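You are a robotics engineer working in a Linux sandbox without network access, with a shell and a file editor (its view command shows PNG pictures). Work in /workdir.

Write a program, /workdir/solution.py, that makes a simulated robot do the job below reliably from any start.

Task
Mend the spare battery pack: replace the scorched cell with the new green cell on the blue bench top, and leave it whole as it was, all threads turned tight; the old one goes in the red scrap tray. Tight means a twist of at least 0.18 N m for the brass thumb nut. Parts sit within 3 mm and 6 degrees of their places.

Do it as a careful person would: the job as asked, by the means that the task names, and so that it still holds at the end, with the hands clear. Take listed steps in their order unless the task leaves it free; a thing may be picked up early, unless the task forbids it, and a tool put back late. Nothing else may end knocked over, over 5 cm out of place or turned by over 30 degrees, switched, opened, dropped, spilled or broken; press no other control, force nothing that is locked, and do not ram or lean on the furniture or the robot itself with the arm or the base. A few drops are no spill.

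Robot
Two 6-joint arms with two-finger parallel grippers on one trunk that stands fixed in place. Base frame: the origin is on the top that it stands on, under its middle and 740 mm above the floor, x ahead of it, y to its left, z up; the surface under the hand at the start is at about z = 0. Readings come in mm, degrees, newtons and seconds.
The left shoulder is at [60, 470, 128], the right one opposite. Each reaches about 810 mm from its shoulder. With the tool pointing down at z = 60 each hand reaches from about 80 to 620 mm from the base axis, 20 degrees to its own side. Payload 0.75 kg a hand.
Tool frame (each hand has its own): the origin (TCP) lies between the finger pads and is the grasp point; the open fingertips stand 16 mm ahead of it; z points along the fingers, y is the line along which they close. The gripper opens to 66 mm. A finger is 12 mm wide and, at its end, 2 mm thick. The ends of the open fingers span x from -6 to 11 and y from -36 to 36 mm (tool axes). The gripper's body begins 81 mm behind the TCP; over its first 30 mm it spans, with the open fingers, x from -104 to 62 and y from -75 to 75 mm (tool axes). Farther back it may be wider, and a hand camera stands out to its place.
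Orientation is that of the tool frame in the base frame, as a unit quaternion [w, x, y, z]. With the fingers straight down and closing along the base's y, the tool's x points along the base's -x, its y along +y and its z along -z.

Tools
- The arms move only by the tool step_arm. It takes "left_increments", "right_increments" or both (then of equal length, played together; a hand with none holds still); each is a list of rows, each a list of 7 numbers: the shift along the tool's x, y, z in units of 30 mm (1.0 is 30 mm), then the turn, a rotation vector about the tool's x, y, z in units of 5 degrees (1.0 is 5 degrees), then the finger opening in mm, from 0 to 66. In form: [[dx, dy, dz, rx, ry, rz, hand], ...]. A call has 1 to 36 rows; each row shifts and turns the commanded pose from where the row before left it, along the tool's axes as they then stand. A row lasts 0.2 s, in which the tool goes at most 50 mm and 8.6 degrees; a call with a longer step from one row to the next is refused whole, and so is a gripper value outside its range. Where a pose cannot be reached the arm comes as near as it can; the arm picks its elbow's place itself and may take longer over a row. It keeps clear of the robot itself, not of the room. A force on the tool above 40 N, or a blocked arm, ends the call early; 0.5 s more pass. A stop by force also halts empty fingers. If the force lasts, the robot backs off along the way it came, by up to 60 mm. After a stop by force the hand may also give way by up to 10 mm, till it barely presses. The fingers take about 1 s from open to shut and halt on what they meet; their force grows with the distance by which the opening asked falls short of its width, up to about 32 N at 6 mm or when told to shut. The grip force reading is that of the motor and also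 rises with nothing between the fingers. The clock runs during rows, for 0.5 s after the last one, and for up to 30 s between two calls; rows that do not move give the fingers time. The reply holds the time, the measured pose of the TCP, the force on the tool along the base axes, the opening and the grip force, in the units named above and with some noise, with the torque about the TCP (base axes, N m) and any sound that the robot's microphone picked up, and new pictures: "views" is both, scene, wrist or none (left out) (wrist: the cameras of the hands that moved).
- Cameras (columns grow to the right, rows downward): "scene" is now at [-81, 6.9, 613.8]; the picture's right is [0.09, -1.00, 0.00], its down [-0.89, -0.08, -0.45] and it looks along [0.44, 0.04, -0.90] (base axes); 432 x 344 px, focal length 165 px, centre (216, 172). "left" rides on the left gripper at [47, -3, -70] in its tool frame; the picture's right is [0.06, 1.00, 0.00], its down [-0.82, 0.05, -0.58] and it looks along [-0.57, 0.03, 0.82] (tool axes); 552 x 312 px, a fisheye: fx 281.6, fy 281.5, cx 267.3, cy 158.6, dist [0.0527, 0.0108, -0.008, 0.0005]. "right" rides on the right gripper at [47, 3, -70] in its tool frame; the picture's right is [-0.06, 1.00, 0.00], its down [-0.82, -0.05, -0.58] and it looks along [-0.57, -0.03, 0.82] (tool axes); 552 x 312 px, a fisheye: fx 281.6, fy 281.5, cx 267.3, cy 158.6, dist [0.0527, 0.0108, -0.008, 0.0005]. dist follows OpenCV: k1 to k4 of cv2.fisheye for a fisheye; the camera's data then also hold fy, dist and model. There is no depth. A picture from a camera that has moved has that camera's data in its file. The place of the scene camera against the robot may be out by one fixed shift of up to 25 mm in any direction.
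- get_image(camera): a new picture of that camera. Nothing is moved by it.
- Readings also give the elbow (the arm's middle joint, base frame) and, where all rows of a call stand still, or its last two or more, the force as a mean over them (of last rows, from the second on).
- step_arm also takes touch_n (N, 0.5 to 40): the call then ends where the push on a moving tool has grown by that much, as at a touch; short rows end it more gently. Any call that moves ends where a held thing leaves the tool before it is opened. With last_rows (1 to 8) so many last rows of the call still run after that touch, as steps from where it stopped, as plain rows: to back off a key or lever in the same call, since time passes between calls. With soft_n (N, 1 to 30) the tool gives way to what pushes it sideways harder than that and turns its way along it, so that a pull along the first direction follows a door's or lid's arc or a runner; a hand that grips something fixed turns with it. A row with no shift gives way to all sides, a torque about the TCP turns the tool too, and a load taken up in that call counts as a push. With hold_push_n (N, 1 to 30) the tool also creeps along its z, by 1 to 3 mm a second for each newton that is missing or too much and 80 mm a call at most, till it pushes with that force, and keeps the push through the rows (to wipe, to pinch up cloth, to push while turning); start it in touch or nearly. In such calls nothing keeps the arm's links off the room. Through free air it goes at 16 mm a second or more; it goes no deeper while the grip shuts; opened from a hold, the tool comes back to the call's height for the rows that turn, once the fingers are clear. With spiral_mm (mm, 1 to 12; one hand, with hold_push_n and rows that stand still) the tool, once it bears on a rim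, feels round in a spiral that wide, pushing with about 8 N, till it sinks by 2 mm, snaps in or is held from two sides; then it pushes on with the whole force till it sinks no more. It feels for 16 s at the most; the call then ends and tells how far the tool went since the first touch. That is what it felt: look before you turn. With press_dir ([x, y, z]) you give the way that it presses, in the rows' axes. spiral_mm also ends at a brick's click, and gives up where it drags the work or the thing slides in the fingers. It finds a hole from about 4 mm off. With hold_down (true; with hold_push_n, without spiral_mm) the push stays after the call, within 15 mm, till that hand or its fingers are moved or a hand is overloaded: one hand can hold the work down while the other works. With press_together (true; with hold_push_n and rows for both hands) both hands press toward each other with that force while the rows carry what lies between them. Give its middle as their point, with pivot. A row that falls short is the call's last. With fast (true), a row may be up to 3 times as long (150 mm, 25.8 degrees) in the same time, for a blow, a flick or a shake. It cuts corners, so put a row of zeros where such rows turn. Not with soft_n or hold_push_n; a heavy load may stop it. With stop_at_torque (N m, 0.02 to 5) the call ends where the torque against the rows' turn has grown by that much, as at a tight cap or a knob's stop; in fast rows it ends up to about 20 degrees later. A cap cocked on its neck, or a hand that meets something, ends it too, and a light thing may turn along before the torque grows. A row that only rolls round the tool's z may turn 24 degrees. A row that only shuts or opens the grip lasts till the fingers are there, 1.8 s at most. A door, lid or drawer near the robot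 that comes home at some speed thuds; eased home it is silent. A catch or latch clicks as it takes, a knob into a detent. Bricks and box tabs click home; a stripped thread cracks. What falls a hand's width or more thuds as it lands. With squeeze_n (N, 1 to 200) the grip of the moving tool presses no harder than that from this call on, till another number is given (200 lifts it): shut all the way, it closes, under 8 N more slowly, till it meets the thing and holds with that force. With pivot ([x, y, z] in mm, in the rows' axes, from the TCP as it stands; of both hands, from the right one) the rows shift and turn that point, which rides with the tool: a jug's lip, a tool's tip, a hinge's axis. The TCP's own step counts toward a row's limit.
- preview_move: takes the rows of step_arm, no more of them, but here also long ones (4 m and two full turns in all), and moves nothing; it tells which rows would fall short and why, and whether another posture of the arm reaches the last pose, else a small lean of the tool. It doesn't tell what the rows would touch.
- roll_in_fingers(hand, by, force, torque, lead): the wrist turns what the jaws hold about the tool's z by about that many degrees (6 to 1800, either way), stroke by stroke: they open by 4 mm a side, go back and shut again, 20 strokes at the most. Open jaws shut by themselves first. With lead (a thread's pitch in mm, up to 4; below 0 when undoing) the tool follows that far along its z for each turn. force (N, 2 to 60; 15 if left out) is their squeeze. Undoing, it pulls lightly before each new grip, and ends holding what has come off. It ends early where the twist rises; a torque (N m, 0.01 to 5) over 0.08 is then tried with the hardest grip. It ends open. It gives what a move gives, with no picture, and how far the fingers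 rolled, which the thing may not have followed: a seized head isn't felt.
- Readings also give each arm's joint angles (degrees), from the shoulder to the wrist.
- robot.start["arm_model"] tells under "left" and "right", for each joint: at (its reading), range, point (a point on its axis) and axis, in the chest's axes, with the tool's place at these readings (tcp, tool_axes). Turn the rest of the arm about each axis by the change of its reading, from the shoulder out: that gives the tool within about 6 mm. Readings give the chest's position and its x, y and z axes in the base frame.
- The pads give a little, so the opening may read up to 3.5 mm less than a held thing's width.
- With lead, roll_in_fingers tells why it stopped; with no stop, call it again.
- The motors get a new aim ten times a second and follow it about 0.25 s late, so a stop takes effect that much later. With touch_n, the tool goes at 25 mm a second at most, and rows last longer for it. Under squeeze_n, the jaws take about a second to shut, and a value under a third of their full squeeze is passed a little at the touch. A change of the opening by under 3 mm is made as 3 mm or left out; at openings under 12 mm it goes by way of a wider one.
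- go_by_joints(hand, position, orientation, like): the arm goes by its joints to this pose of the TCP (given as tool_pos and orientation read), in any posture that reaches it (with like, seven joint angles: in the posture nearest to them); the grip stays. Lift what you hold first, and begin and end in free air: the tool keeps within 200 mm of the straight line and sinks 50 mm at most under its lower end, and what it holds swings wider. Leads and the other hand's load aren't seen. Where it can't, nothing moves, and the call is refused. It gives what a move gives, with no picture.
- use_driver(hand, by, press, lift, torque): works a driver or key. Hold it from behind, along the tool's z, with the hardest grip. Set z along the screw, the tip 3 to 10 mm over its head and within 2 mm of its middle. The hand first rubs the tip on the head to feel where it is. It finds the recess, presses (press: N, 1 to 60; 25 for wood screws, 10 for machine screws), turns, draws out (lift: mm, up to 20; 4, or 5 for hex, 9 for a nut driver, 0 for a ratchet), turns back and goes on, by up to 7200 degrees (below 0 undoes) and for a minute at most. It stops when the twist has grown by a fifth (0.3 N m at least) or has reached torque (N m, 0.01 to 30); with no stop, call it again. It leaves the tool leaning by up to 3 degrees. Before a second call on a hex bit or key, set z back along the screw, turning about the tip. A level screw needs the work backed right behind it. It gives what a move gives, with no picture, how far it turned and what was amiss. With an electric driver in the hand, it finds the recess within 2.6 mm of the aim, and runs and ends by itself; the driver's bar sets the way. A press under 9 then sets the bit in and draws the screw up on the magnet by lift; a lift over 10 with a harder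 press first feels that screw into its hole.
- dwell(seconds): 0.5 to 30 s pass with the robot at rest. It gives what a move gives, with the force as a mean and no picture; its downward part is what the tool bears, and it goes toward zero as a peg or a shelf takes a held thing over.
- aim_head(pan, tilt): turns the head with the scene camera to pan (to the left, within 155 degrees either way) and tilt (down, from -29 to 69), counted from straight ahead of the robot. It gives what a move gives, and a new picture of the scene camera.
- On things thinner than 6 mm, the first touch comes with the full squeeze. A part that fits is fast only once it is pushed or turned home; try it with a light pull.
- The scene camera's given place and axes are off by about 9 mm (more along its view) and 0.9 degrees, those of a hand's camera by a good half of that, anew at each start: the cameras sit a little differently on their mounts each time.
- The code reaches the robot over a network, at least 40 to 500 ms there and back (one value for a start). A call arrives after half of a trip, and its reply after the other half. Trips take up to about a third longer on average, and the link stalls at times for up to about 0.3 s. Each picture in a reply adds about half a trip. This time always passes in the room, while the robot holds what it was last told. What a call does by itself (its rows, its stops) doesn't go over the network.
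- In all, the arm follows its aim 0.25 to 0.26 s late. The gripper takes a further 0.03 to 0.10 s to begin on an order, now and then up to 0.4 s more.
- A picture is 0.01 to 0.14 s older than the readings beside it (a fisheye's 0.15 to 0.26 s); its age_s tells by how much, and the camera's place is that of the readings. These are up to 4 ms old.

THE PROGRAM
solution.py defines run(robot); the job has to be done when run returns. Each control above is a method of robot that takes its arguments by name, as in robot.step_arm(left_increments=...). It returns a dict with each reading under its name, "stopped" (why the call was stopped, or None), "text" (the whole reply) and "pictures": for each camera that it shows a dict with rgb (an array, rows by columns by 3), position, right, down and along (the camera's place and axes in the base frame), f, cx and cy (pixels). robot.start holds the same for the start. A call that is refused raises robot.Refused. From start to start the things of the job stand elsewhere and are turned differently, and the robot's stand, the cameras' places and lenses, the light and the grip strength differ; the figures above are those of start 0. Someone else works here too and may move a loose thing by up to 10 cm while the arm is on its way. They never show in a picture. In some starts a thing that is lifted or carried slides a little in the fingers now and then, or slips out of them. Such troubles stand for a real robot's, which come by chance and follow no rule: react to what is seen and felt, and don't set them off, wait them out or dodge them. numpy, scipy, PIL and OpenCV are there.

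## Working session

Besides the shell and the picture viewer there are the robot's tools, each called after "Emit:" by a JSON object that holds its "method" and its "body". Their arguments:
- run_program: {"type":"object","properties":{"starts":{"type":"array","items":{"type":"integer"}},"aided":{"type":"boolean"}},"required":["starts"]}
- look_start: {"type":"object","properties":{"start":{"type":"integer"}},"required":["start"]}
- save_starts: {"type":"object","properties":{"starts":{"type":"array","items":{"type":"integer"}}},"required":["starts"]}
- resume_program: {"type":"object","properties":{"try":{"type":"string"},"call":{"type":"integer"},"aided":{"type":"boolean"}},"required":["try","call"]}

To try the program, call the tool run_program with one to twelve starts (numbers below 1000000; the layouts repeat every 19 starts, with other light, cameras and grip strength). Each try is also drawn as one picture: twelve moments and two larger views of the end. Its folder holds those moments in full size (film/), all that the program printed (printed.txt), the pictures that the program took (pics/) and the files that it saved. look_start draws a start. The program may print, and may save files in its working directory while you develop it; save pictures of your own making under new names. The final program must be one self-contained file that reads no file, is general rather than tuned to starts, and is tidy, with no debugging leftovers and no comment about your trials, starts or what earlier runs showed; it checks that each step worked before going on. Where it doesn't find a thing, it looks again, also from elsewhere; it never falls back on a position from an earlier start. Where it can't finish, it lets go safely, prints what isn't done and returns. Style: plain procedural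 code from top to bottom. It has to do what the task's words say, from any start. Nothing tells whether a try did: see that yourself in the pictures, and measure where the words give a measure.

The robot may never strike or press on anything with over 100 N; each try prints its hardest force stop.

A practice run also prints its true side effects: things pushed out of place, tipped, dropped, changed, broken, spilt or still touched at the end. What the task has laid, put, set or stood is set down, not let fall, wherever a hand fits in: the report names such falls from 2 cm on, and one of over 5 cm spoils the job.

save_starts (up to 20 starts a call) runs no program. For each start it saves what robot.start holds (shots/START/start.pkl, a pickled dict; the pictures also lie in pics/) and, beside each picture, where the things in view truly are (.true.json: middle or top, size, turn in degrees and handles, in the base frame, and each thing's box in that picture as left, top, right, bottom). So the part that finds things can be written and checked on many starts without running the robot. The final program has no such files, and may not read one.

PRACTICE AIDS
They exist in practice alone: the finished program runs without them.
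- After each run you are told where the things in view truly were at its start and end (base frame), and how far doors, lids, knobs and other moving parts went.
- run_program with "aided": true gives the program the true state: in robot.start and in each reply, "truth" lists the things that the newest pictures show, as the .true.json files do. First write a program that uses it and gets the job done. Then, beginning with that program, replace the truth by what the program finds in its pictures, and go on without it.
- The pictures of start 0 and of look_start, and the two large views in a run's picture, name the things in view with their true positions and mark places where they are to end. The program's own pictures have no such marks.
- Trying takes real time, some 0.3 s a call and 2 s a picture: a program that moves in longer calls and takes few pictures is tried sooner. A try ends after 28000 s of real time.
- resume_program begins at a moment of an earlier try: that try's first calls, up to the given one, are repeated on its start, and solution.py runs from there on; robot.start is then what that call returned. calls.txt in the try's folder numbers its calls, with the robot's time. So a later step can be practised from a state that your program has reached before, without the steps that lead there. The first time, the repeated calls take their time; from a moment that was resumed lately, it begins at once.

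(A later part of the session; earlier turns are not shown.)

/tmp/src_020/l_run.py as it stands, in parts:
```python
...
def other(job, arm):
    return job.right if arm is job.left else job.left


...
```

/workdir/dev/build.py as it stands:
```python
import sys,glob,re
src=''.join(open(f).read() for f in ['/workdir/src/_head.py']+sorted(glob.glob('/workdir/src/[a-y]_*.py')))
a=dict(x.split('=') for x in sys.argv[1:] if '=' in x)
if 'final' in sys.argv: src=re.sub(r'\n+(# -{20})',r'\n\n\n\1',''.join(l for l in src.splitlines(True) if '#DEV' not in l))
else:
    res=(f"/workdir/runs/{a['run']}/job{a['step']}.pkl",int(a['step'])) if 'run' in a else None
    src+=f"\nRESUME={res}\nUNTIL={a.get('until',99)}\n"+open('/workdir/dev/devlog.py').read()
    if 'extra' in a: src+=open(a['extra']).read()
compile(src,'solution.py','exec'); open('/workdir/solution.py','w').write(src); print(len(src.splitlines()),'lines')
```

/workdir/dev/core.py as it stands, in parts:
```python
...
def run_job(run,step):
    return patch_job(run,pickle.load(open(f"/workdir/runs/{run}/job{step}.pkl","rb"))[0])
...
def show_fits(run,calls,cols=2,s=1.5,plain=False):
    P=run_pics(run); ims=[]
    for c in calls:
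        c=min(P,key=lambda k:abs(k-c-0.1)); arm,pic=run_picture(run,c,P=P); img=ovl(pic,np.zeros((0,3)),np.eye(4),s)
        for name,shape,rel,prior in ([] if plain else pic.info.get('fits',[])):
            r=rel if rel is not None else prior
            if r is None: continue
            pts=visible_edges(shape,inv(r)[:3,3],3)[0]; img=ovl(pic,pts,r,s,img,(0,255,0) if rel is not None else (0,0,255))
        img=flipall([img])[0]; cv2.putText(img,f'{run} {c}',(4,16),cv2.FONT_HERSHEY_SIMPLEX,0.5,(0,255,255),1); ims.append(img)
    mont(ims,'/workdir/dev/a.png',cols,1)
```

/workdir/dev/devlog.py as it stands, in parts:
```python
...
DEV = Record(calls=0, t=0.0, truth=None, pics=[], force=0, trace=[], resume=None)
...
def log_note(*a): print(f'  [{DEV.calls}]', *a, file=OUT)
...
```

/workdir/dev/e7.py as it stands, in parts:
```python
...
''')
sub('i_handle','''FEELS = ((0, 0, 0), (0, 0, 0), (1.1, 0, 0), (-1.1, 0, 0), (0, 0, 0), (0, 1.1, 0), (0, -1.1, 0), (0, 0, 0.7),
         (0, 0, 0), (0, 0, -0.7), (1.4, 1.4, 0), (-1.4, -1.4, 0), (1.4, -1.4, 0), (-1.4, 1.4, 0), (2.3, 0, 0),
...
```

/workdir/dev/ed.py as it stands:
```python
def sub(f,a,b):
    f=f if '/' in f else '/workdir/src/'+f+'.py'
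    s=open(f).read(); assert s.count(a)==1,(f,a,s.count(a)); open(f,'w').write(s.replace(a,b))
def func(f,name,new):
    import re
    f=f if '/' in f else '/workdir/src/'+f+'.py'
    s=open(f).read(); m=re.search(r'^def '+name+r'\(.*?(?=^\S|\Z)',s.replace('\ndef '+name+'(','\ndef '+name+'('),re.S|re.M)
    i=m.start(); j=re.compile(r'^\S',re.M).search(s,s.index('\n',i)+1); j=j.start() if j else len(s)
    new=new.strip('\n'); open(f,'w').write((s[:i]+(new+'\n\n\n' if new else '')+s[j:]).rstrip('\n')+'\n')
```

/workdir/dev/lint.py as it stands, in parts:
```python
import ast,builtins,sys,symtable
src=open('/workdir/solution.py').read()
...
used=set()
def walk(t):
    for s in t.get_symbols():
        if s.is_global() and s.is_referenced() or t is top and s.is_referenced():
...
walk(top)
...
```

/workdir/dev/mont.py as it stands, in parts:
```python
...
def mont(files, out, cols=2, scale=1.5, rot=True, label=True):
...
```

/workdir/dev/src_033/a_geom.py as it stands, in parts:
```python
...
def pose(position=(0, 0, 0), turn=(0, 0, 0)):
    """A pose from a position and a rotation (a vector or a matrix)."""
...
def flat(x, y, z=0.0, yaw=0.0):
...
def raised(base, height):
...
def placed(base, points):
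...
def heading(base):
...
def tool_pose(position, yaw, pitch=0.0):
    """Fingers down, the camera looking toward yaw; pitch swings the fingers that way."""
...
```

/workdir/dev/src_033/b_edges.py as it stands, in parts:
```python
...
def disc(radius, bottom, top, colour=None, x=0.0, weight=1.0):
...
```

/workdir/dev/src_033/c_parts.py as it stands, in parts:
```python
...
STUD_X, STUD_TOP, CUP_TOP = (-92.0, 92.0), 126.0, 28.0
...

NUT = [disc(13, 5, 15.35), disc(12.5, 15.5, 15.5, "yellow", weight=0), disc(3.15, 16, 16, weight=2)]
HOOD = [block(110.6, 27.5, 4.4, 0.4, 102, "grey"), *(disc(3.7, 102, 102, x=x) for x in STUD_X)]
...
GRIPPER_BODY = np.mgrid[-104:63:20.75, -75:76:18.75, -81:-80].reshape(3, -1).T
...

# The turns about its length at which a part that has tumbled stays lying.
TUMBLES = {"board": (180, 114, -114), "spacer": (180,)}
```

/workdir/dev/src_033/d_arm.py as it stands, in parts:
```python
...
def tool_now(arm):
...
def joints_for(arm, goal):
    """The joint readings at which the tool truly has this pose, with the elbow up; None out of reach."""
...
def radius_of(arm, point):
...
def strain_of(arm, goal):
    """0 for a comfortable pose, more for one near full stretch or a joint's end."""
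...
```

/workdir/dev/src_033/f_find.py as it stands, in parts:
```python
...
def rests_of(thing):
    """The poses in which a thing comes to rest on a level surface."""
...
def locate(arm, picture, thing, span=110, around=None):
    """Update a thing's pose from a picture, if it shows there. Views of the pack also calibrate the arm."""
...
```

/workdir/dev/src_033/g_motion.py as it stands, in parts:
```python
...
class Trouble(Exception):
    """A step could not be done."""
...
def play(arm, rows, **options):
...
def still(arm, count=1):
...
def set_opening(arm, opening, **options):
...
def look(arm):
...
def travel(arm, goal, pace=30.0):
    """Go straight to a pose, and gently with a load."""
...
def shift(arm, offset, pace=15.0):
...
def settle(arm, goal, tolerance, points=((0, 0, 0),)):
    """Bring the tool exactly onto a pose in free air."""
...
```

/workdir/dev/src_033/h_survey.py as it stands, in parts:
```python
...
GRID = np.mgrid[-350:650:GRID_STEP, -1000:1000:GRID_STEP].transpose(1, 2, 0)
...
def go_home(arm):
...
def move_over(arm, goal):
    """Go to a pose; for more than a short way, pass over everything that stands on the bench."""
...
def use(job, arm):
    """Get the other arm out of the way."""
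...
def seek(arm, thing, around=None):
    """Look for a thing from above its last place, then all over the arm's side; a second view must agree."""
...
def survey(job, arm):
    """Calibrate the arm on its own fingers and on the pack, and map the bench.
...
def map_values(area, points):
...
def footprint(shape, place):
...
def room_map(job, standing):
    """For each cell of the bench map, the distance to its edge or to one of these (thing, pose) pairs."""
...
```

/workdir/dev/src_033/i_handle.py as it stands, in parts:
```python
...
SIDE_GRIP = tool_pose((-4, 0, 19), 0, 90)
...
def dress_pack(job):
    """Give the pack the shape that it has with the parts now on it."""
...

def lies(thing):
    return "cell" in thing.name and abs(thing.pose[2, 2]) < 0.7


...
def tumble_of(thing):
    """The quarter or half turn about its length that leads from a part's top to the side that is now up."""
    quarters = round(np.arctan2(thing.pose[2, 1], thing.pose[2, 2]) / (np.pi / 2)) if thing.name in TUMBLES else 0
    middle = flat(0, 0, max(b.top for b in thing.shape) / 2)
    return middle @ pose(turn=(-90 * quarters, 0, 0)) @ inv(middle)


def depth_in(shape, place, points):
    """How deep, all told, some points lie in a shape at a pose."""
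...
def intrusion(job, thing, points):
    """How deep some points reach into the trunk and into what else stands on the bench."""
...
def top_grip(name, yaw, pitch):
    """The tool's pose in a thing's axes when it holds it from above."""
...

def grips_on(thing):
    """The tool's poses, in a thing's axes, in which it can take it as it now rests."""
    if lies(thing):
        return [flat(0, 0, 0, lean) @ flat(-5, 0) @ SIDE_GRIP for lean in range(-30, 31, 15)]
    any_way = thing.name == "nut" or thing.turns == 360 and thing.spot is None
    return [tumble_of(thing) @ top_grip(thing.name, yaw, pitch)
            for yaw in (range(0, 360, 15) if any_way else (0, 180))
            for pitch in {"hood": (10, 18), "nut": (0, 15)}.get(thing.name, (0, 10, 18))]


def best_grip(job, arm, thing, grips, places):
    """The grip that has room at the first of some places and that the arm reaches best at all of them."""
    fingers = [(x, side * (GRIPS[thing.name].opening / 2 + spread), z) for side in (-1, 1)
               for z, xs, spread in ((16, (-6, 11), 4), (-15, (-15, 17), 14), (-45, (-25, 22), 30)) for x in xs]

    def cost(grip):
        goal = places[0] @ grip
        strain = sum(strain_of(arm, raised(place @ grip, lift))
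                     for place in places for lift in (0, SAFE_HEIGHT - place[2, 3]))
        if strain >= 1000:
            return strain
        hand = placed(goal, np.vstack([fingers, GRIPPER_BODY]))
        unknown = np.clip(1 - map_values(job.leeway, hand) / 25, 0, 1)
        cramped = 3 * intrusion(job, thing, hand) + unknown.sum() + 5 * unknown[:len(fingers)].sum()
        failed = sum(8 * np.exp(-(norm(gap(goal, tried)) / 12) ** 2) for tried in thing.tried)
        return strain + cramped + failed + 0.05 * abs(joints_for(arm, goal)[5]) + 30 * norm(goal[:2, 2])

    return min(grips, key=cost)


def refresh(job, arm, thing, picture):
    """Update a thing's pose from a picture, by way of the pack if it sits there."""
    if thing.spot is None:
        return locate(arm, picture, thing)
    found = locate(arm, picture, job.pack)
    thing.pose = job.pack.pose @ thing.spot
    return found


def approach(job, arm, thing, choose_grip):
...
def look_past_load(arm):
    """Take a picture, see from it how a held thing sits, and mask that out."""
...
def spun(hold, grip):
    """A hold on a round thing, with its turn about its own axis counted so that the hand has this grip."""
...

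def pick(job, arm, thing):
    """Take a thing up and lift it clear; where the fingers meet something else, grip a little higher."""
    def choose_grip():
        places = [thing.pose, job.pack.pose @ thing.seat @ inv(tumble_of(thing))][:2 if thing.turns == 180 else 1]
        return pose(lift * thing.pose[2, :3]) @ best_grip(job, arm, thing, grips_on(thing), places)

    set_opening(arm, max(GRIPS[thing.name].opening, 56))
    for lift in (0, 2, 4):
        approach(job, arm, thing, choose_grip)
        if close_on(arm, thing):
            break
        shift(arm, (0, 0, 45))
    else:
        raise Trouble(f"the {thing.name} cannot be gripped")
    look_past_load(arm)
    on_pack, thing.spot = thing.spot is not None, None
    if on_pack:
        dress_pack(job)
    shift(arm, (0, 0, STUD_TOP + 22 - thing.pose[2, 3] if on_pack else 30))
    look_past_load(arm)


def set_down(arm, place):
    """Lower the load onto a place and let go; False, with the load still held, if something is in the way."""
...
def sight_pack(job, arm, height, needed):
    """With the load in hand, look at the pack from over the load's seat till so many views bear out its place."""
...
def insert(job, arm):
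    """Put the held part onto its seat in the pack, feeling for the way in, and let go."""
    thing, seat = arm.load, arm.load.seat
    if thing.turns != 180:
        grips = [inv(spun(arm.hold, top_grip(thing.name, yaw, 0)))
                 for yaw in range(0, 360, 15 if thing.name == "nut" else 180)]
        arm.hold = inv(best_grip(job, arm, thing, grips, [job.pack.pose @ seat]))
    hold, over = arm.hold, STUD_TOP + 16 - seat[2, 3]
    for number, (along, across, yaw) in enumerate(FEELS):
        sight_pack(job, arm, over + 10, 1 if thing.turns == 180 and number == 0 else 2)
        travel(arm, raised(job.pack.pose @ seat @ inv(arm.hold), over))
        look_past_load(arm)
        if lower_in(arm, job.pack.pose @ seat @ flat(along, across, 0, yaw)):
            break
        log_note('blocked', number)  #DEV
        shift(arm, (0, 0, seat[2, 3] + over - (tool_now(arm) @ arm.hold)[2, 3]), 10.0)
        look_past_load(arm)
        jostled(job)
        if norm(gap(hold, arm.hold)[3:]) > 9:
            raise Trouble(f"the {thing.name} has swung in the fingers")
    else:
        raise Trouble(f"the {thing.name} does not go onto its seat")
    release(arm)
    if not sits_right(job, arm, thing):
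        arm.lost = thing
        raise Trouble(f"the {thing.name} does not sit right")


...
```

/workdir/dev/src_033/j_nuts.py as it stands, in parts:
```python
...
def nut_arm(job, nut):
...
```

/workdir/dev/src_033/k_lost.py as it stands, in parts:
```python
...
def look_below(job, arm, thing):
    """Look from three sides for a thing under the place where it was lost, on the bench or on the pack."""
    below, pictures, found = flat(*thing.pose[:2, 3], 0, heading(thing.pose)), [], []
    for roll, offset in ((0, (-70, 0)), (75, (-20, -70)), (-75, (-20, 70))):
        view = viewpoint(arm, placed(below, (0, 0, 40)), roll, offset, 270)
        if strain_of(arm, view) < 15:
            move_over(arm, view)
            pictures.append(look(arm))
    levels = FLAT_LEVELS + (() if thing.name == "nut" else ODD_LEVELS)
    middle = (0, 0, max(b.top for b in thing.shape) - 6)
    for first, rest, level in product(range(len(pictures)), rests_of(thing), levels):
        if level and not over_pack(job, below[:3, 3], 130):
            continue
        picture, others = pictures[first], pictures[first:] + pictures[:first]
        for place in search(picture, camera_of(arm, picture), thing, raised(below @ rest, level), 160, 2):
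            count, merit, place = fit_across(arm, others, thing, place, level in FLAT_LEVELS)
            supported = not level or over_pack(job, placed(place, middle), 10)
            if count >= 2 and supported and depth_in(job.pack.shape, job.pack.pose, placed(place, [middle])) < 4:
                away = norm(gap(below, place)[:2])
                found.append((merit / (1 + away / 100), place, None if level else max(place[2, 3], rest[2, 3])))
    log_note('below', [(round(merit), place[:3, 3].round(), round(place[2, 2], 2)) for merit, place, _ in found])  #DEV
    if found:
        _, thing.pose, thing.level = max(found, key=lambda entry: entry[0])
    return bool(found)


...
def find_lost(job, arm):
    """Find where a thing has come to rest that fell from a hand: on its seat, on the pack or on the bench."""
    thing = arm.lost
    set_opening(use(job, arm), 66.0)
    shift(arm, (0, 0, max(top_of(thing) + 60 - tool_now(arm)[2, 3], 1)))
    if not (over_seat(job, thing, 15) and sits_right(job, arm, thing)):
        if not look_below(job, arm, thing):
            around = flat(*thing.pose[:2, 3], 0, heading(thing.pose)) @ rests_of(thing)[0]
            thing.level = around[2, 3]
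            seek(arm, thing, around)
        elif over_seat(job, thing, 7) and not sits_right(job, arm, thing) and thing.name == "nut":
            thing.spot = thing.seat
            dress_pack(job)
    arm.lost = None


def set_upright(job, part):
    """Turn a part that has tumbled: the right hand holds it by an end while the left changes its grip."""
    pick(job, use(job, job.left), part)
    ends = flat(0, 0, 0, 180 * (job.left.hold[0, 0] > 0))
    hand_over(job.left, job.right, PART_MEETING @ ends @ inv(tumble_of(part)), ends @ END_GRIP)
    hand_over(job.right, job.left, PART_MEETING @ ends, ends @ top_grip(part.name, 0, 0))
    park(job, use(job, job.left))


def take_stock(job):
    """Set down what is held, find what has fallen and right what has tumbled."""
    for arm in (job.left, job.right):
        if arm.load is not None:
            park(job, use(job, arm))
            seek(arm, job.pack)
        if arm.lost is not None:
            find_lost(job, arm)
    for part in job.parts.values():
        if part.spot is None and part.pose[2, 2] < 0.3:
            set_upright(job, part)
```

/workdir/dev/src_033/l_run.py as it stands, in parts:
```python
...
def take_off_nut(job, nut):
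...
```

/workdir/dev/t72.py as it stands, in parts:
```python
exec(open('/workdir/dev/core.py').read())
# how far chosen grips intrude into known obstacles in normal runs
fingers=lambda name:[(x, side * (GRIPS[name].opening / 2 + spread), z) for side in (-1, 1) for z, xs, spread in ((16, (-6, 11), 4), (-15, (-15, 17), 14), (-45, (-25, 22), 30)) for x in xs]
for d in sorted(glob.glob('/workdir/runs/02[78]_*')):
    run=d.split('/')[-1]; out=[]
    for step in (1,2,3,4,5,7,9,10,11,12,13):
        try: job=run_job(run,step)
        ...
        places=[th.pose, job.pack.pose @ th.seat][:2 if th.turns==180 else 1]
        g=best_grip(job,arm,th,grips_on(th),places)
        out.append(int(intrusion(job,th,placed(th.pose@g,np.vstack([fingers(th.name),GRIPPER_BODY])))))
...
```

```bash
cd /workdir && cat > /tmp/e1.py <<'E'
import sys; sys.path.insert(0,'/workdir/dev')
from ed import *
sub('c_parts','''NUT = [disc(13, 5, 15.35), disc(12.5, 15.5, 15.5, "yellow", weight=0), disc(3.15, 16, 16, weight=2)]''',
 '''NUT = [disc(13, 5, 15.35, "yellow"), disc(7, 0, 5), *(disc(3.15, z, z, weight=2) for z in (0, 16))]''')
sub('c_parts','''# The turns about its length at which a part that has tumbled stays lying.
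TUMBLES = {"board": (180, 114, -114), "spacer": (180,)}''','''# The turns about its x at which a part that has tumbled stays lying.
TUMBLES = {"board": (180, 114, -114), "spacer": (180,), "nut": (90, 180)}''')
sub('i_handle','''def lies(thing):
    return "cell" in thing.name and abs(thing.pose[2, 2]) < 0.7
''','''def lies(thing):
    return abs(thing.pose[2, 2]) < 0.7
''')
sub('i_handle','''"""The quarter or half turn about its length that leads''','''"""The quarter or half turn about its x that leads''')
func('i_handle','grips_on','''
def grips_on(thing):
    """The tool's poses, in a thing's axes, in which it can take it as it now rests."""
    if "cell" in thing.name and lies(thing):
        return [flat(0, 0, 0, lean) @ flat(-5, 0) @ SIDE_GRIP for lean in range(-30, 31, 15)]
    yaws = range(0, 360, 15) if thing.turns == 360 and thing.spot is None else (0, 180)
    if thing.name == "nut":
        yaws = (90, -90) if lies(thing) else range(0, 360, 15)
    return [tumble_of(thing) @ top_grip(thing.name, yaw, pitch)
            for yaw in yaws for pitch in {"hood": (10, 18), "nut": (0, 15)}.get(thing.name, (0, 10, 18))]
''')
sub('i_handle','''for x in xs]

    def cost(grip):''','''for x in xs]
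    hand_points = np.vstack([fingers, GRIPPER_BODY])

    def cost(grip):''')
sub('i_handle','''placed(goal, np.vstack([fingers, GRIPPER_BODY]))''','''placed(goal, hand_points)''')
sub('i_handle','''    return min(grips, key=cost)
''','''    best = min(grips, key=cost)
    if intrusion(job, thing, placed(places[0] @ best, hand_points)) > 100:
        raise Trouble(f"the hand has no room round the {thing.name}")
    return best
''')
sub('i_handle','''def pick(job, arm, thing):
''','''def beside_stud(job, nut):
    """The shift from a nut's stud to the hood's flat top, over which the nut comes and goes in case it falls."""
    return -35 * np.sign(nut.seat[0, 3]) * job.pack.pose[:3, 0]


def lift_off(job, arm):
    """Lift the load clear of the studs."""
    is_nut = arm.load.name == "nut"
    shift(arm, (0, 0, STUD_TOP + (9 if is_nut else 22) - (tool_now(arm) @ arm.hold)[2, 3]))
    if is_nut:
        shift(arm, beside_stud(job, arm.load))


def pick(job, arm, thing, grips=None):
''')
sub('i_handle','best_grip(job, arm, thing, grips_on(thing), places)','best_grip(job, arm, thing, grips or grips_on(thing), places)')
sub('i_handle','''    on_pack, thing.spot = thing.spot is not None, None
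    if on_pack:
        dress_pack(job)
    shift(arm, (0, 0, STUD_TOP + 22 - thing.pose[2, 3] if on_pack else 30))
''','''    if thing.spot is None:
        shift(arm, (0, 0, 30))
    else:
        thing.spot = None
        dress_pack(job)
        lift_off(job, arm)
''')
sub('i_handle','''    hold, over = arm.hold, STUD_TOP + 16 - seat[2, 3]
''','''    hold, over = arm.hold, STUD_TOP - seat[2, 3]
''')
sub('i_handle','''        sight_pack(job, arm, over + 10, 1 if thing.turns == 180 and number == 0 else 2)
        travel(arm, raised(job.pack.pose @ seat @ inv(arm.hold), over))
''','''        sight_pack(job, arm, over + 26, 1 if thing.turns == 180 and number == 0 else 2)
        above = raised(job.pack.pose @ seat @ inv(arm.hold), over + (9 if thing.name == "nut" else 16))
        if thing.name == "nut":
            move_over(arm, pose(beside_stud(job, thing)) @ above)
        travel(arm, above)
''')
sub('i_handle','''        shift(arm, (0, 0, seat[2, 3] + over - (tool_now(arm) @ arm.hold)[2, 3]), 10.0)
''','''        lift_off(job, arm)
''')
sub('k_lost','''    for first, rest, level in product(range(len(pictures)), rests_of(thing), levels):
''','''    rests = [flat(0, 0, 0, yaw) @ rest for rest in rests_of(thing)
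             for yaw in (range(0, 360, 30) if thing.name == "nut" and abs(rest[2, 2]) < 0.7 else (0,))]
    known = [other for other in (job.pack, *job.nuts) if other is not thing and other.spot is None]
    for first, rest, level in product(range(len(pictures)), rests, levels):
''')
sub('k_lost','''            if count >= 2 and supported and depth_in(job.pack.shape, job.pack.pose, placed(place, [middle])) < 4:
''','''            taken = sum(depth_in(other.shape, other.pose, placed(place, [middle])) for other in known) > 4
            if count >= 2 and supported and not taken:
''')
sub('k_lost','''            seek(arm, thing, around)
        elif over_seat''','''            seek(arm, thing, around)
            if not look_below(job, arm, thing):
                raise Trouble(f"the {thing.name} cannot be found")
        if over_seat''')
sub('k_lost','''def take_stock(job):''','''def turning_spot(job, arm, nut):
    """The place on the bench, with its y across the arm, where the hand has most room to lean along that y."""
    room = room_map(job, [(thing, thing.pose) for thing in (job.pack, *job.nuts)
                          if thing is not nut and thing.spot is None])
    sweep = np.mgrid[-60:61:30, -140:141:35, 0:1].reshape(3, -1).T
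    spots = [flat(*arm.shoulder[:2], 0, yaw) @ flat(radius, 0) for yaw in range(-90, 91, 5) for radius in (300, 350)]
    return max(spots, key=lambda spot: map_values(room, placed(spot, sweep)).min())


def right_nut(job, nut):
    """Bring a toppled nut to a roomy spot and turn it there by quarters.

    For each, the hand takes it leaning one way and sets it down leaning the other.
    """
    arm = use(job, nut_arm(job, nut))
    spot = turning_spot(job, arm, nut)
    for turn in (0, 1, 1, 1):
        quarters = 1 if lies(nut) else 2
        grip = tool_pose((0, 0, 9), -90, 90 * quarters - 40 * turn) @ pose((-4, 0, -12))
        pick(job, arm, nut, [grip] if turn else None)
        if quarters == 2:
            arm.hold = spun(arm.hold, grip)
        if not set_down(arm, spot @ rests_of(nut)[quarters - turn]):
            break
        arm.lost = nut
        find_lost(job, arm)
        if nut.pose[2, 2] > 0.7:
            return
    raise Trouble("a nut cannot be set upright")


def take_stock(job):''')
sub('k_lost','''            set_upright(job, part)
''','''            set_upright(job, part)
    for nut in job.nuts:
        if nut.spot is None and nut.pose[2, 2] < 0.7:
            right_nut(job, nut)
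''')
E
python3 /tmp/e1.py && grep -n "lies(" src/*.py && grep -n "NUT\b" src/*.py | cut -c1-160
```

```text
src/i_handle.py:35:def lies(thing):
src/i_handle.py:74:    if "cell" in thing.name and lies(thing):
src/i_handle.py:78:        yaws = (90, -90) if lies(thing) else range(0, 360, 15)
src/k_cells.py:42:    first = use(job, job.right if lies(cell) else job.left)
src/k_lost.py:108:        quarters = 1 if lies(nut) else 2
src/c_parts.py:12:NUT = [disc(13, 5, 15.35, "yellow"), disc(7, 0, 5), *(disc(3.15, z, z, weight=2) for z in (0, 16))]
src/i_handle.py:26:            shape = shape + lifted(NUT, nut.spot[2, 3], nut.spot[0, 3], weight=0.5)
src/l_run.py:9:                 nuts=[new_thing("nut", NUT, 0, flat(x, 0, NUT_REST)) for x in STUD_X],
```

```bash
cd /workdir && python3 - <<'E'
import sys; sys.path.insert(0,'/workdir/dev')
from ed import *
sub('k_lost','''            if not look_below(job, arm, thing):
                raise Trouble(f"the {thing.name} cannot be found")''','''            if thing.name == "nut" and not look_below(job, arm, thing):
                raise Trouble("a nut cannot be found")''')
E
cat > dev/xnut.py <<'E'

def dev_drop(job, arm, nut, place):
    move_over(arm, place @ inv(arm.hold)); look_past_load(arm); settle(arm, place @ inv(arm.hold), 1.0)
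    nut.pose = tool_now(arm) @ arm.hold; arm.load = None; arm.lost = nut
    set_opening(arm, 42.0); play(arm, still(arm, 5))
def dev_truth(arm, nut):
    look(arm)
    log_note('TRUTH', [(t.get('middle')) for t in (DEV.truth or []) if 'nut' in t.get('name', '')], 'mine', placed(nut.pose, (0, 0, 8)), nut.pose[:3, 2])
def dev_topple(job, nut, mode):
    arm = job.left
    log_note('#### mode', mode)
    if mode in (0, 1):
        spot = turning_spot(job, arm, nut) @ flat(0, 0)
        pick(job, arm, nut); arm.hold = spun(arm.hold, top_grip('nut', -90, 0)); set_down(arm, spot); nut.level = 0; locate(arm, look(arm), nut)
        for q in range(mode + 1):
            pick(job, arm, nut, [tool_pose((0, 0, 9), -90, 90 * q + 50) @ pose((-4, 0, -12))])
            set_down(arm, spot @ rests_of(nut)[q + 1]); arm.lost = nut
            if q < mode: find_lost(job, arm)
    else:
        pick(job, arm, nut)
        s = np.sign(nut.seat[0, 3]); side = np.sign(job.pack.pose[:2, 1] @ (1, 0.3))
        x, y = {2: (s * 89, side * 2.0), 3: (s * 50, side * 28.5), 4: (s * 57, 0)}[mode]
        yaw = heading(tool_now(arm) @ arm.hold)
        dev_drop(job, arm, nut, flat(*placed(job.pack.pose, (x, y, 0))[:2], 148, yaw))
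def look_round(job):
    go_home(job.right); survey(job, job.left)
    for thing in [*job.parts.values(), *job.nuts]: thing.pose = job.pack.pose @ thing.spot
def steps_of(job):
    first = int(job.left.robot.start['left_tool_pos'][0] * 10) % 3
    def pickn(job): return min(job.nuts, key=lambda n: radius_of(job.left, (job.pack.pose @ n.seat)[:3, 3]))
    def off(job): take_off_nut(job, pickn(job))
    def topple(job, mode): dev_topple(job, pickn(job), mode)
    def check(job): dev_truth(job.left, pickn(job))
    def back(job):
        nut = pickn(job)
        if nut.spot is None: pick(job, job.left, nut); insert(job, job.left)
    out = [('look', look_round, ()), ('off', off, ())]
    for mode in ((1, 2), (2, 3), (0, 3))[first]: out += [('topple', topple, (mode,)), ('check', check, ())]
    return out + [('back', back, ())]
E
python3 dev/build.py extra=dev/xnut.py && python3 dev/lint.py; cat > dev/t73.py <<'E'
exec(open('/workdir/dev/core.py').read())
for d in sorted(glob.glob('/workdir/runs/02[78]_*')):
    run=d.split('/')[-1]; job=run_job(run,2); out=[]
    for arm in (job.left,job.right):
        nut=job.nuts[1]; s=turning_spot(job,arm,nut)
        room = room_map(job, [(thing, thing.pose) for thing in (job.pack, *job.nuts) if thing is not nut and thing.spot is None])
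        sweep = np.mgrid[-60:61:30, -140:141:35, 0:1].reshape(3, -1).T
        st=[int(strain_of(arm,raised(s@rests_of(nut)[q-t]@tool_pose((0,0,9),-90,90*q-40),h))) for q in (1,2) for t in (0,1) for h in (0,155)]
        out+=[s[:2,3].round(),round(heading(s)),map_values(room,placed(s,sweep)).min().round(),max(st)]
    print(run,*out)
E
python3 dev/t73.py; python3 -c "
import pickle;print(pickle.load(open('/workdir/runs/028_start128/pics.pkl','rb'))[20]['truth'][:2])"
```

```text
1992 lines
unused local along in visible_edges
unused local brightness in calibrate_mount
unused local score in search
unused local loose in locate_load
unused local plan in footprint
unused local vacant in dress_pack
unused ['RESUME', 'os']
long lines [1909, 1915, 1916, 1918, 1921, 1923, 1924, 1935, 1947, 1953, 1961, 1967]
027_start114 [ 60. 170.] -90 0.0 0 [ 112. -174.] 80 15.0 0
027_start115 [350. 548.] 15 5.0 0 [  86. -171.] 85 5.0 0
027_start120 [ 60. 170.] -90 0.0 0 [  60. -770.] -90 0.0 0
027_start123 [ 60. 170.] -90 0.0 0 [  60. -770.] -90 0.0 0
027_start124 [ 60. 170.] -90 0.0 0 [  60. -770.] -90 0.0 0
027_start125 [232. 224.] -55 7.0 0 [  86. -171.] 85 7.0 0
027_start126 [ 60. 170.] -90 0.0 0 [  60. -770.] -90 0.0 0
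027_start127 [342. 573.] 20 7.0 0 [  60. -770.] -90 0.0 0
027_start130 [ 60. 170.] -90 0.0 0 [  60. -770.] -90 0.0 0
027_start131 [138. 180.] -75 7.0 0 [ 347. -269.] 35 7.0 0
027_start21 [389. 350.] -20 5.0 0 [ 187. -198.] 65 49.0 0
027_start27 [332. 343.] -25 21.0 0 [  60. -770.] -90 0.0 0
028_start116 [377. 322.] -25 20.0 0 [ 377. -322.] 25 51.0 0
028_start117 [ 60. 170.] -90 0.0 0 [  60. -770.] -90 0.0 0
028_start118 [347. 269.] -35 16.0 0 [  60. -770.] -90 0.0 0
028_start119 [ 60. 170.] -90 0.0 0 [  60. -770.] -90 0.0 0
028_start121 [ 60. 170.] -90 0.0 0 [  60. -770.] -90 0.0 0
028_start122 [332. 343.] -25 22.0 0 [  60. -770.] -90 0.0 0
028_start128 [355. 522.] 10 20.0 0 [ 112. -174.] 80 20.0 0
028_start129 [306. 298.] -35 58.0 0 [  60. -770.] -90 0.0 0
028_start130 [ 60. 170.] -90 0.0 0 [  60. -770.] -90 0.0 0
028_start132 [377. 322.] -25 11.0 0 [  60. -770.] -90 0.0 0
028_start142 [ 60. 170.] -90 0.0 0 [  60. -770.] -90 0.0 0
028_start145 [ 60. 170.] -90 0.0 0 [  60. -770.] -90 0.0 0
[{'name': 'battery pack base', 'centre': [269.0, 181.0, 63.0], 'size': [240.0, 92.0, 126.0], 'yaw': -25.0, 'tilt': 0, 'foot_top_z': [0.0, 126.0]}, {'name': 'green cell', 'centre': [302.0, -79.0, 22.0], 'size': [32.0, 32.0, 70.0], 'yaw': -90.0, 'tilt': 90, 'foot_top_z': [5.0, 39.0]}]
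```

```bash
cd /workdir && cat > dev/t74.py <<'E'
exec(open('/workdir/dev/core.py').read())
ims=[]
for run in ['027_start114','027_start120','027_start123','027_start124','028_start117','028_start119','028_start121','028_start130','028_start142','028_start145','028_start129','027_start126']:
    job=run_job(run,2); im=np.dstack([job.free*200,(job.leeway>0)*90,job.free*0]).astype(np.uint8)
    im=cv2.resize(im,None,fx=2,fy=2,interpolation=0)
    def px(p): return tuple(int(v) for v in ((np.asarray(p)[:2]-GRID[0,0])/5*2)[::-1])
    for t in (job.pack,job.nuts[0]):
        cv2.fillConvexPoly(im,cv2.convexHull(np.array([px(p) for p in footprint(t.shape,t.pose)])),(255,255,255))
    for r in (300,350): cv2.circle(im,px(job.left.shoulder),int(r/2.5),(0,0,255),1)
    im=np.ascontiguousarray(im[::-1,::-1][:320,60:560]); cv2.putText(im,run,(4,16),0,0.5,(0,255,255),1); ims.append(im)
mont(ims,'/workdir/dev/a.png',3,1)
E
python3 dev/t74.py
```

```text
(no output)
```

View /workdir/dev/a.png

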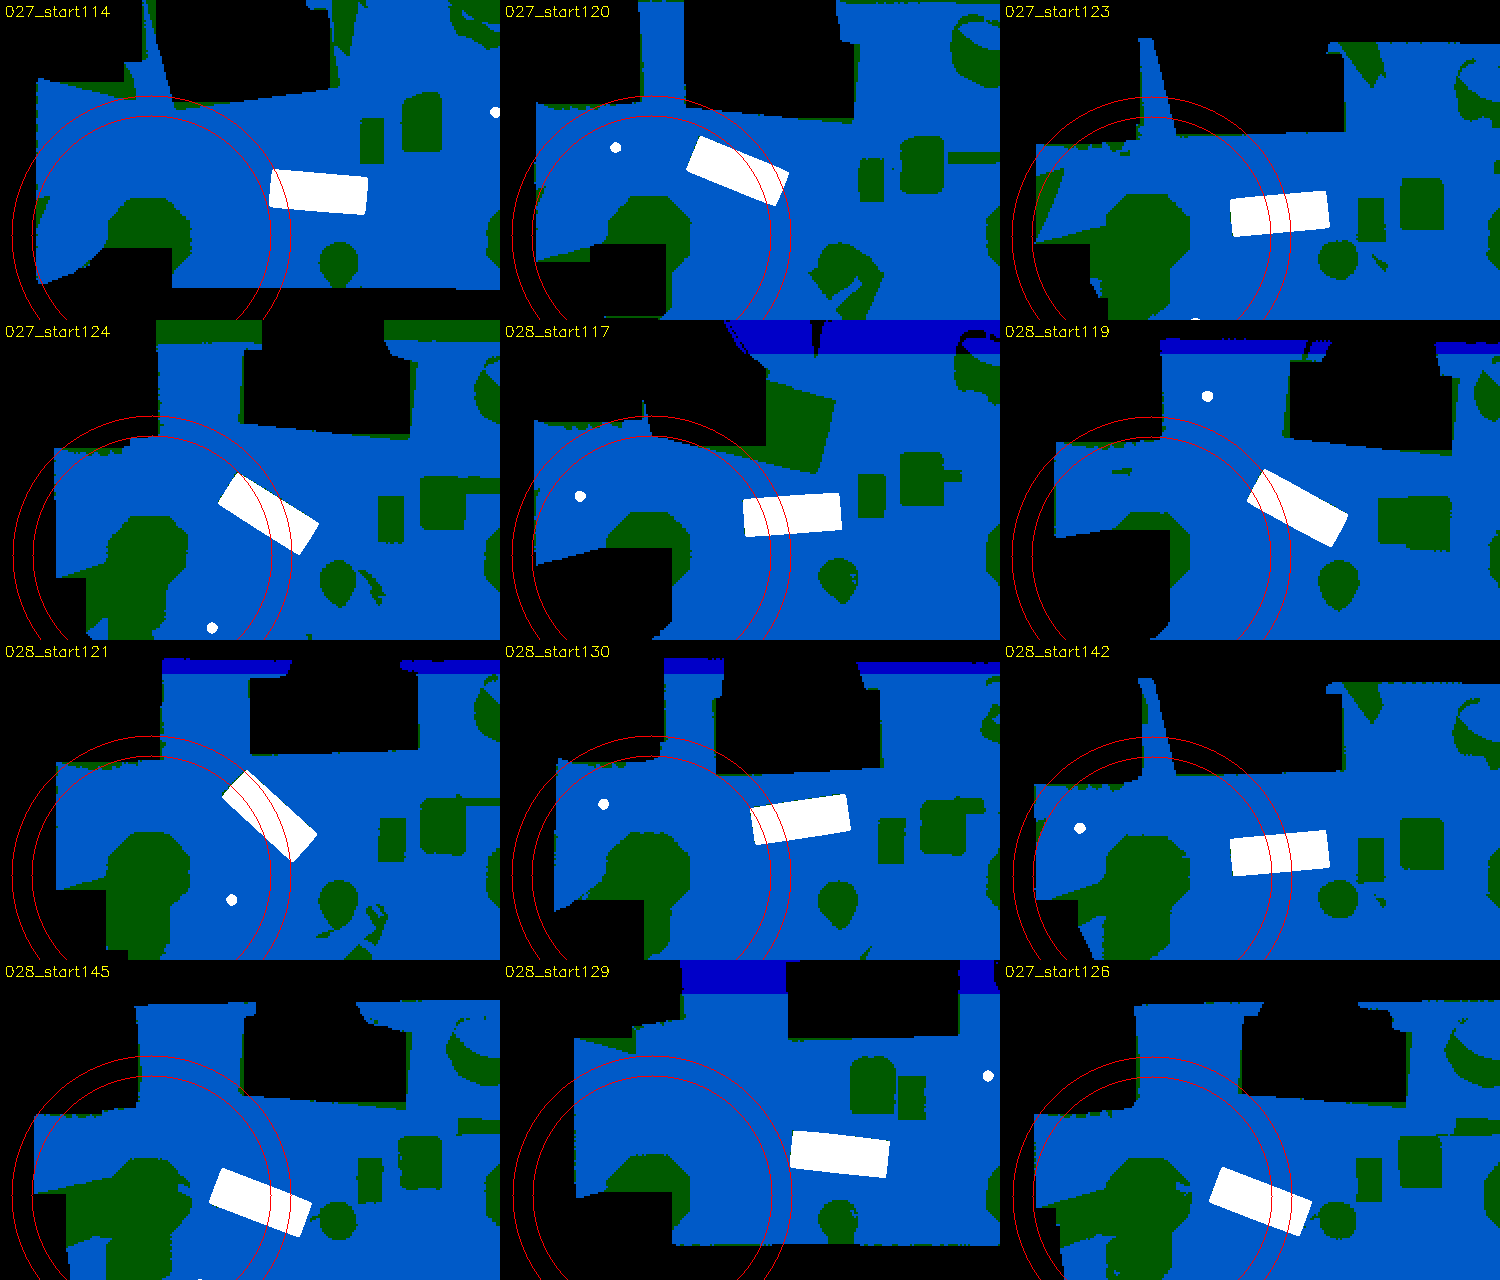

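```bash
cd /workdir && python3 - <<'E'
import sys; sys.path.insert(0,'/workdir/dev')
from ed import *
sub('k_lost','''    spots = [flat(*arm.shoulder[:2], 0, yaw) @ flat(radius, 0) for yaw in range(-90, 91, 5) for radius in (300, 350)]
''','''    spots = [flat(*arm.shoulder[:2], 0, yaw) @ flat(radius, 0)
             for yaw in range(-90, 91, 5) for radius in range(350, 180, -15)]
''')
sub('dev/t73.py',"max(st)]","max(st),radius_of(arm,s[:3,3]).round()]")
E
python3 dev/t73.py; cat > dev/t75.py <<'E'
exec(open('/workdir/dev/core.py').read())
job=run_job('028_start128',2); arm=job.left; nut=job.nuts[0]
for r in (185,230,350):
    s=flat(*arm.shoulder[:2],0,0)@flat(r,0)
    for t in (0,1):
        for h in (0,155): print(r,t,h,joints_for(arm,raised(s@rests_of(nut)[1-t]@tool_pose((0,0,9),-90,50),h)))
    print(joints_for(arm,s@tool_pose((0,0,20),-90,0)))
E
python3 dev/t75.py
```

```text
027_start114 [260. 470.] 0 50.0 0 200.0 [ 175. -306.] 55 39.0 0 200.0
027_start115 [202. 329.] -45 39.0 0 200.0 [ 103. -229.] 80 25.0 0 245.0
027_start120 [249. 602.] 35 7.0 0 230.0 [  60. -820.] -90 0.0 0 350.0
027_start123 [ 60. 120.] -90 0.0 0 350.0 [  60. -820.] -90 0.0 0 350.0
027_start124 [239. 518.] 15 21.0 0 185.0 [  60. -820.] -90 0.0 0 350.0
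027_start125 [268. 526.] 15 54.0 0 215.0 [ 145. -289.] 65 22.0 0 200.0
027_start126 [273. 321.] -35 18.0 0 260.0 [  60. -820.] -90 0.0 0 350.0
027_start127 [286. 510.] 10 69.0 0 230.0 [  60. -210.] 90 22.0 0 260.0
027_start130 [245. 470.] 0 25.0 0 185.0 [  60. -820.] -90 0.0 0 350.0
027_start131 [ 60. 240.] -90 65.0 0 230.0 [ 347. -269.] 35 7.0 0 350.0
027_start21 [259. 355.] -30 18.0 0 230.0 [ 182. -207.] 65 57.0 0 290.0
027_start27 [260. 470.] 0 40.0 0 200.0 [  60. -820.] -90 0.0 0 350.0
028_start116 [350. 335.] -25 25.0 0 320.0 [ 183. -207.] 65 56.0 0 290.0
028_start117 [253. 418.] -15 30.0 0 200.0 [  60. -820.] -90 0.0 0 350.0
028_start118 [285. 340.] -30 28.0 0 260.0 [  77. -271.] 85 15.0 0 200.0
028_start119 [179. 328.] -50 21.0 0 185.0 [ 257. -435.] 10 10.0 0 200.0
028_start121 [245. 470.] 0 20.0 0 185.0 [  60. -820.] -90 0.0 0 350.0
028_start122 [259. 453.] -5 36.0 0 200.0 [  60. -820.] -90 0.0 0 350.0
028_start128 [297. 534.] 15 73.0 0 245.0 [ 108. -291.] 75 20.0 0 185.0
028_start129 [285. 340.] -30 73.0 0 260.0 [ 168. -284.] 60 40.0 0 215.0
028_start130 [108. 291.] -75 22.0 0 185.0 [  60. -820.] -90 0.0 0 350.0
028_start132 [304. 449.] -5 25.0 0 245.0 [  60. -255.] 90 25.0 0 215.0
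028_start142 [ 60. 120.] -90 0.0 0 350.0 [  60. -820.] -90 0.0 0 350.0
028_start145 [273. 321.] -35 21.0 0 260.0 [  60. -820.] -90 0.0 0 350.0
185 0 0 [ 37.54   3.79 145.51 -38.1   61.46 -27.27]
185 0 155 [ 37.55 -20.09 131.38 -33.67  93.57 -48.36]
185 1 0 [ -38.64   11.43  144.13   37.26   66.43 -159.58]
185 1 155 [ -38.65  -15.61  133.4    34.06   96.57 -136.32]
[  0.97 -15.88 150.99  -2.53  43.89 -89.69]
230 0 0 [ 31.79   8.72 137.81 -40.85  61.85 -31.9 ]
230 0 155 [ 31.8  -12.75 124.82 -35.99  90.05 -52.46]
230 1 0 [ -32.68   15.31  136.57   40.82   67.44 -154.82]
230 1 155 [ -32.69   -8.75  126.72   37.26   93.18 -132.27]
[  0.96  -7.33 142.6   -2.53  43.73 -89.69]
350 0 0 [ 22.37  22.66 113.68 -43.08  65.96 -44.04]
350 0 155 [ 22.38   6.77 102.4  -39.27  87.33 -61.33]
350 1 0 [ -22.66   27.44  112.66   44.82   71.74 -141.78]
350 1 155 [ -22.67    9.74  104.12   42.09   90.16 -122.83]
[  0.95  11.81 117.51  -2.52  49.69 -89.71]
```

```bash
cd /workdir && python3 - <<'E'
import sys; sys.path.insert(0,'/workdir/dev')
from ed import *
sub('k_lost','''    spots = [flat(*arm.shoulder[:2], 0, yaw) @ flat(radius, 0)
             for yaw in range(-90, 91, 5) for radius in range(350, 180, -15)]
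    return max(spots, key=lambda spot: map_values(room, placed(spot, sweep)).min())
''','''    spots = [flat(*arm.shoulder[:2], 0, yaw) @ flat(radius, 0, 0, skew)
             for yaw, radius, skew in product(range(-90, 91, 5), range(185, 351, 15), (0, -15, 15))]
    return min(spots, key=lambda spot: np.exp(-map_values(room, placed(spot, sweep)) / 12).sum())
''')
sub('dev/xnut.py',"[(t.get('middle')) for","[(t.get('centre'),t.get('tilt')) for")
E
python3 dev/t73.py; python3 dev/build.py extra=dev/xnut.py
```

```text
027_start114 [255. 379.] -10 52.0 0 215.0 [ 151. -275.] 50 35.0 0 215.0
027_start115 [189. 317.] -50 38.0 0 200.0 [ 103. -229.] 95 30.0 0 245.0
027_start120 [233. 570.] 15 7.0 0 200.0 [  60. -285.] 75 0.0 0 185.0
027_start123 [228. 392.] -10 0.0 0 185.0 [ 261. -183.] 40 0.0 0 350.0
027_start124 [239. 518.] 15 21.0 0 185.0 [ 307. -223.] 30 0.0 0 350.0
027_start125 [268. 526.] 15 54.0 0 215.0 [ 134. -268.] 55 27.0 0 215.0
027_start126 [248. 312.] -25 31.0 0 245.0 [  60. -285.] 75 0.0 0 185.0
027_start127 [282. 530.] 15 69.0 0 230.0 [  60. -240.] 90 22.0 0 230.0
027_start130 [153. 310.] -60 21.0 0 185.0 [ 328. -245.] 25 0.0 0 350.0
027_start131 [ 60. 225.] -75 63.0 0 245.0 [ 319. -447.] -10 10.0 0 260.0
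027_start21 [255. 379.] -40 25.0 0 215.0 [ 197. -232.] 75 60.0 0 275.0
027_start27 [268. 414.] 0 46.0 0 215.0 [  60. -285.] 75 5.0 0 185.0
028_start116 [377. 322.] -10 30.0 0 350.0 [ 198. -232.] 75 65.0 0 275.0
028_start117 [253. 418.] -15 30.0 0 200.0 [  60. -285.] 75 5.0 0 185.0
028_start118 [311. 325.] -15 28.0 0 290.0 [  60. -255.] 75 22.0 0 215.0
028_start119 [ 95. 273.] -65 22.0 0 200.0 [ 253. -418.] 15 10.0 0 200.0
028_start121 [242. 502.] 10 16.0 0 185.0 [ 328. -245.] 25 0.0 0 350.0
028_start122 [268. 414.] 0 46.0 0 215.0 [  60. -285.] 75 5.0 0 185.0
028_start128 [297. 534.] 15 73.0 0 245.0 [ 116. -262.] 60 29.0 0 215.0
028_start129 [285. 340.] -30 73.0 0 260.0 [ 134. -268.] 55 49.0 0 215.0
028_start130 [ 95. 273.] -65 20.0 0 200.0 [ 328. -245.] 25 0.0 0 350.0
028_start132 [311. 403.] 0 20.0 0 260.0 [  60. -225.] 75 20.0 0 245.0
028_start142 [228. 392.] -10 0.0 0 185.0 [ 285. -202.] 35 0.0 0 350.0
028_start145 [248. 313.] -25 29.0 0 245.0 [  60. -285.] 75 0.0 0 185.0
1993 lines
```

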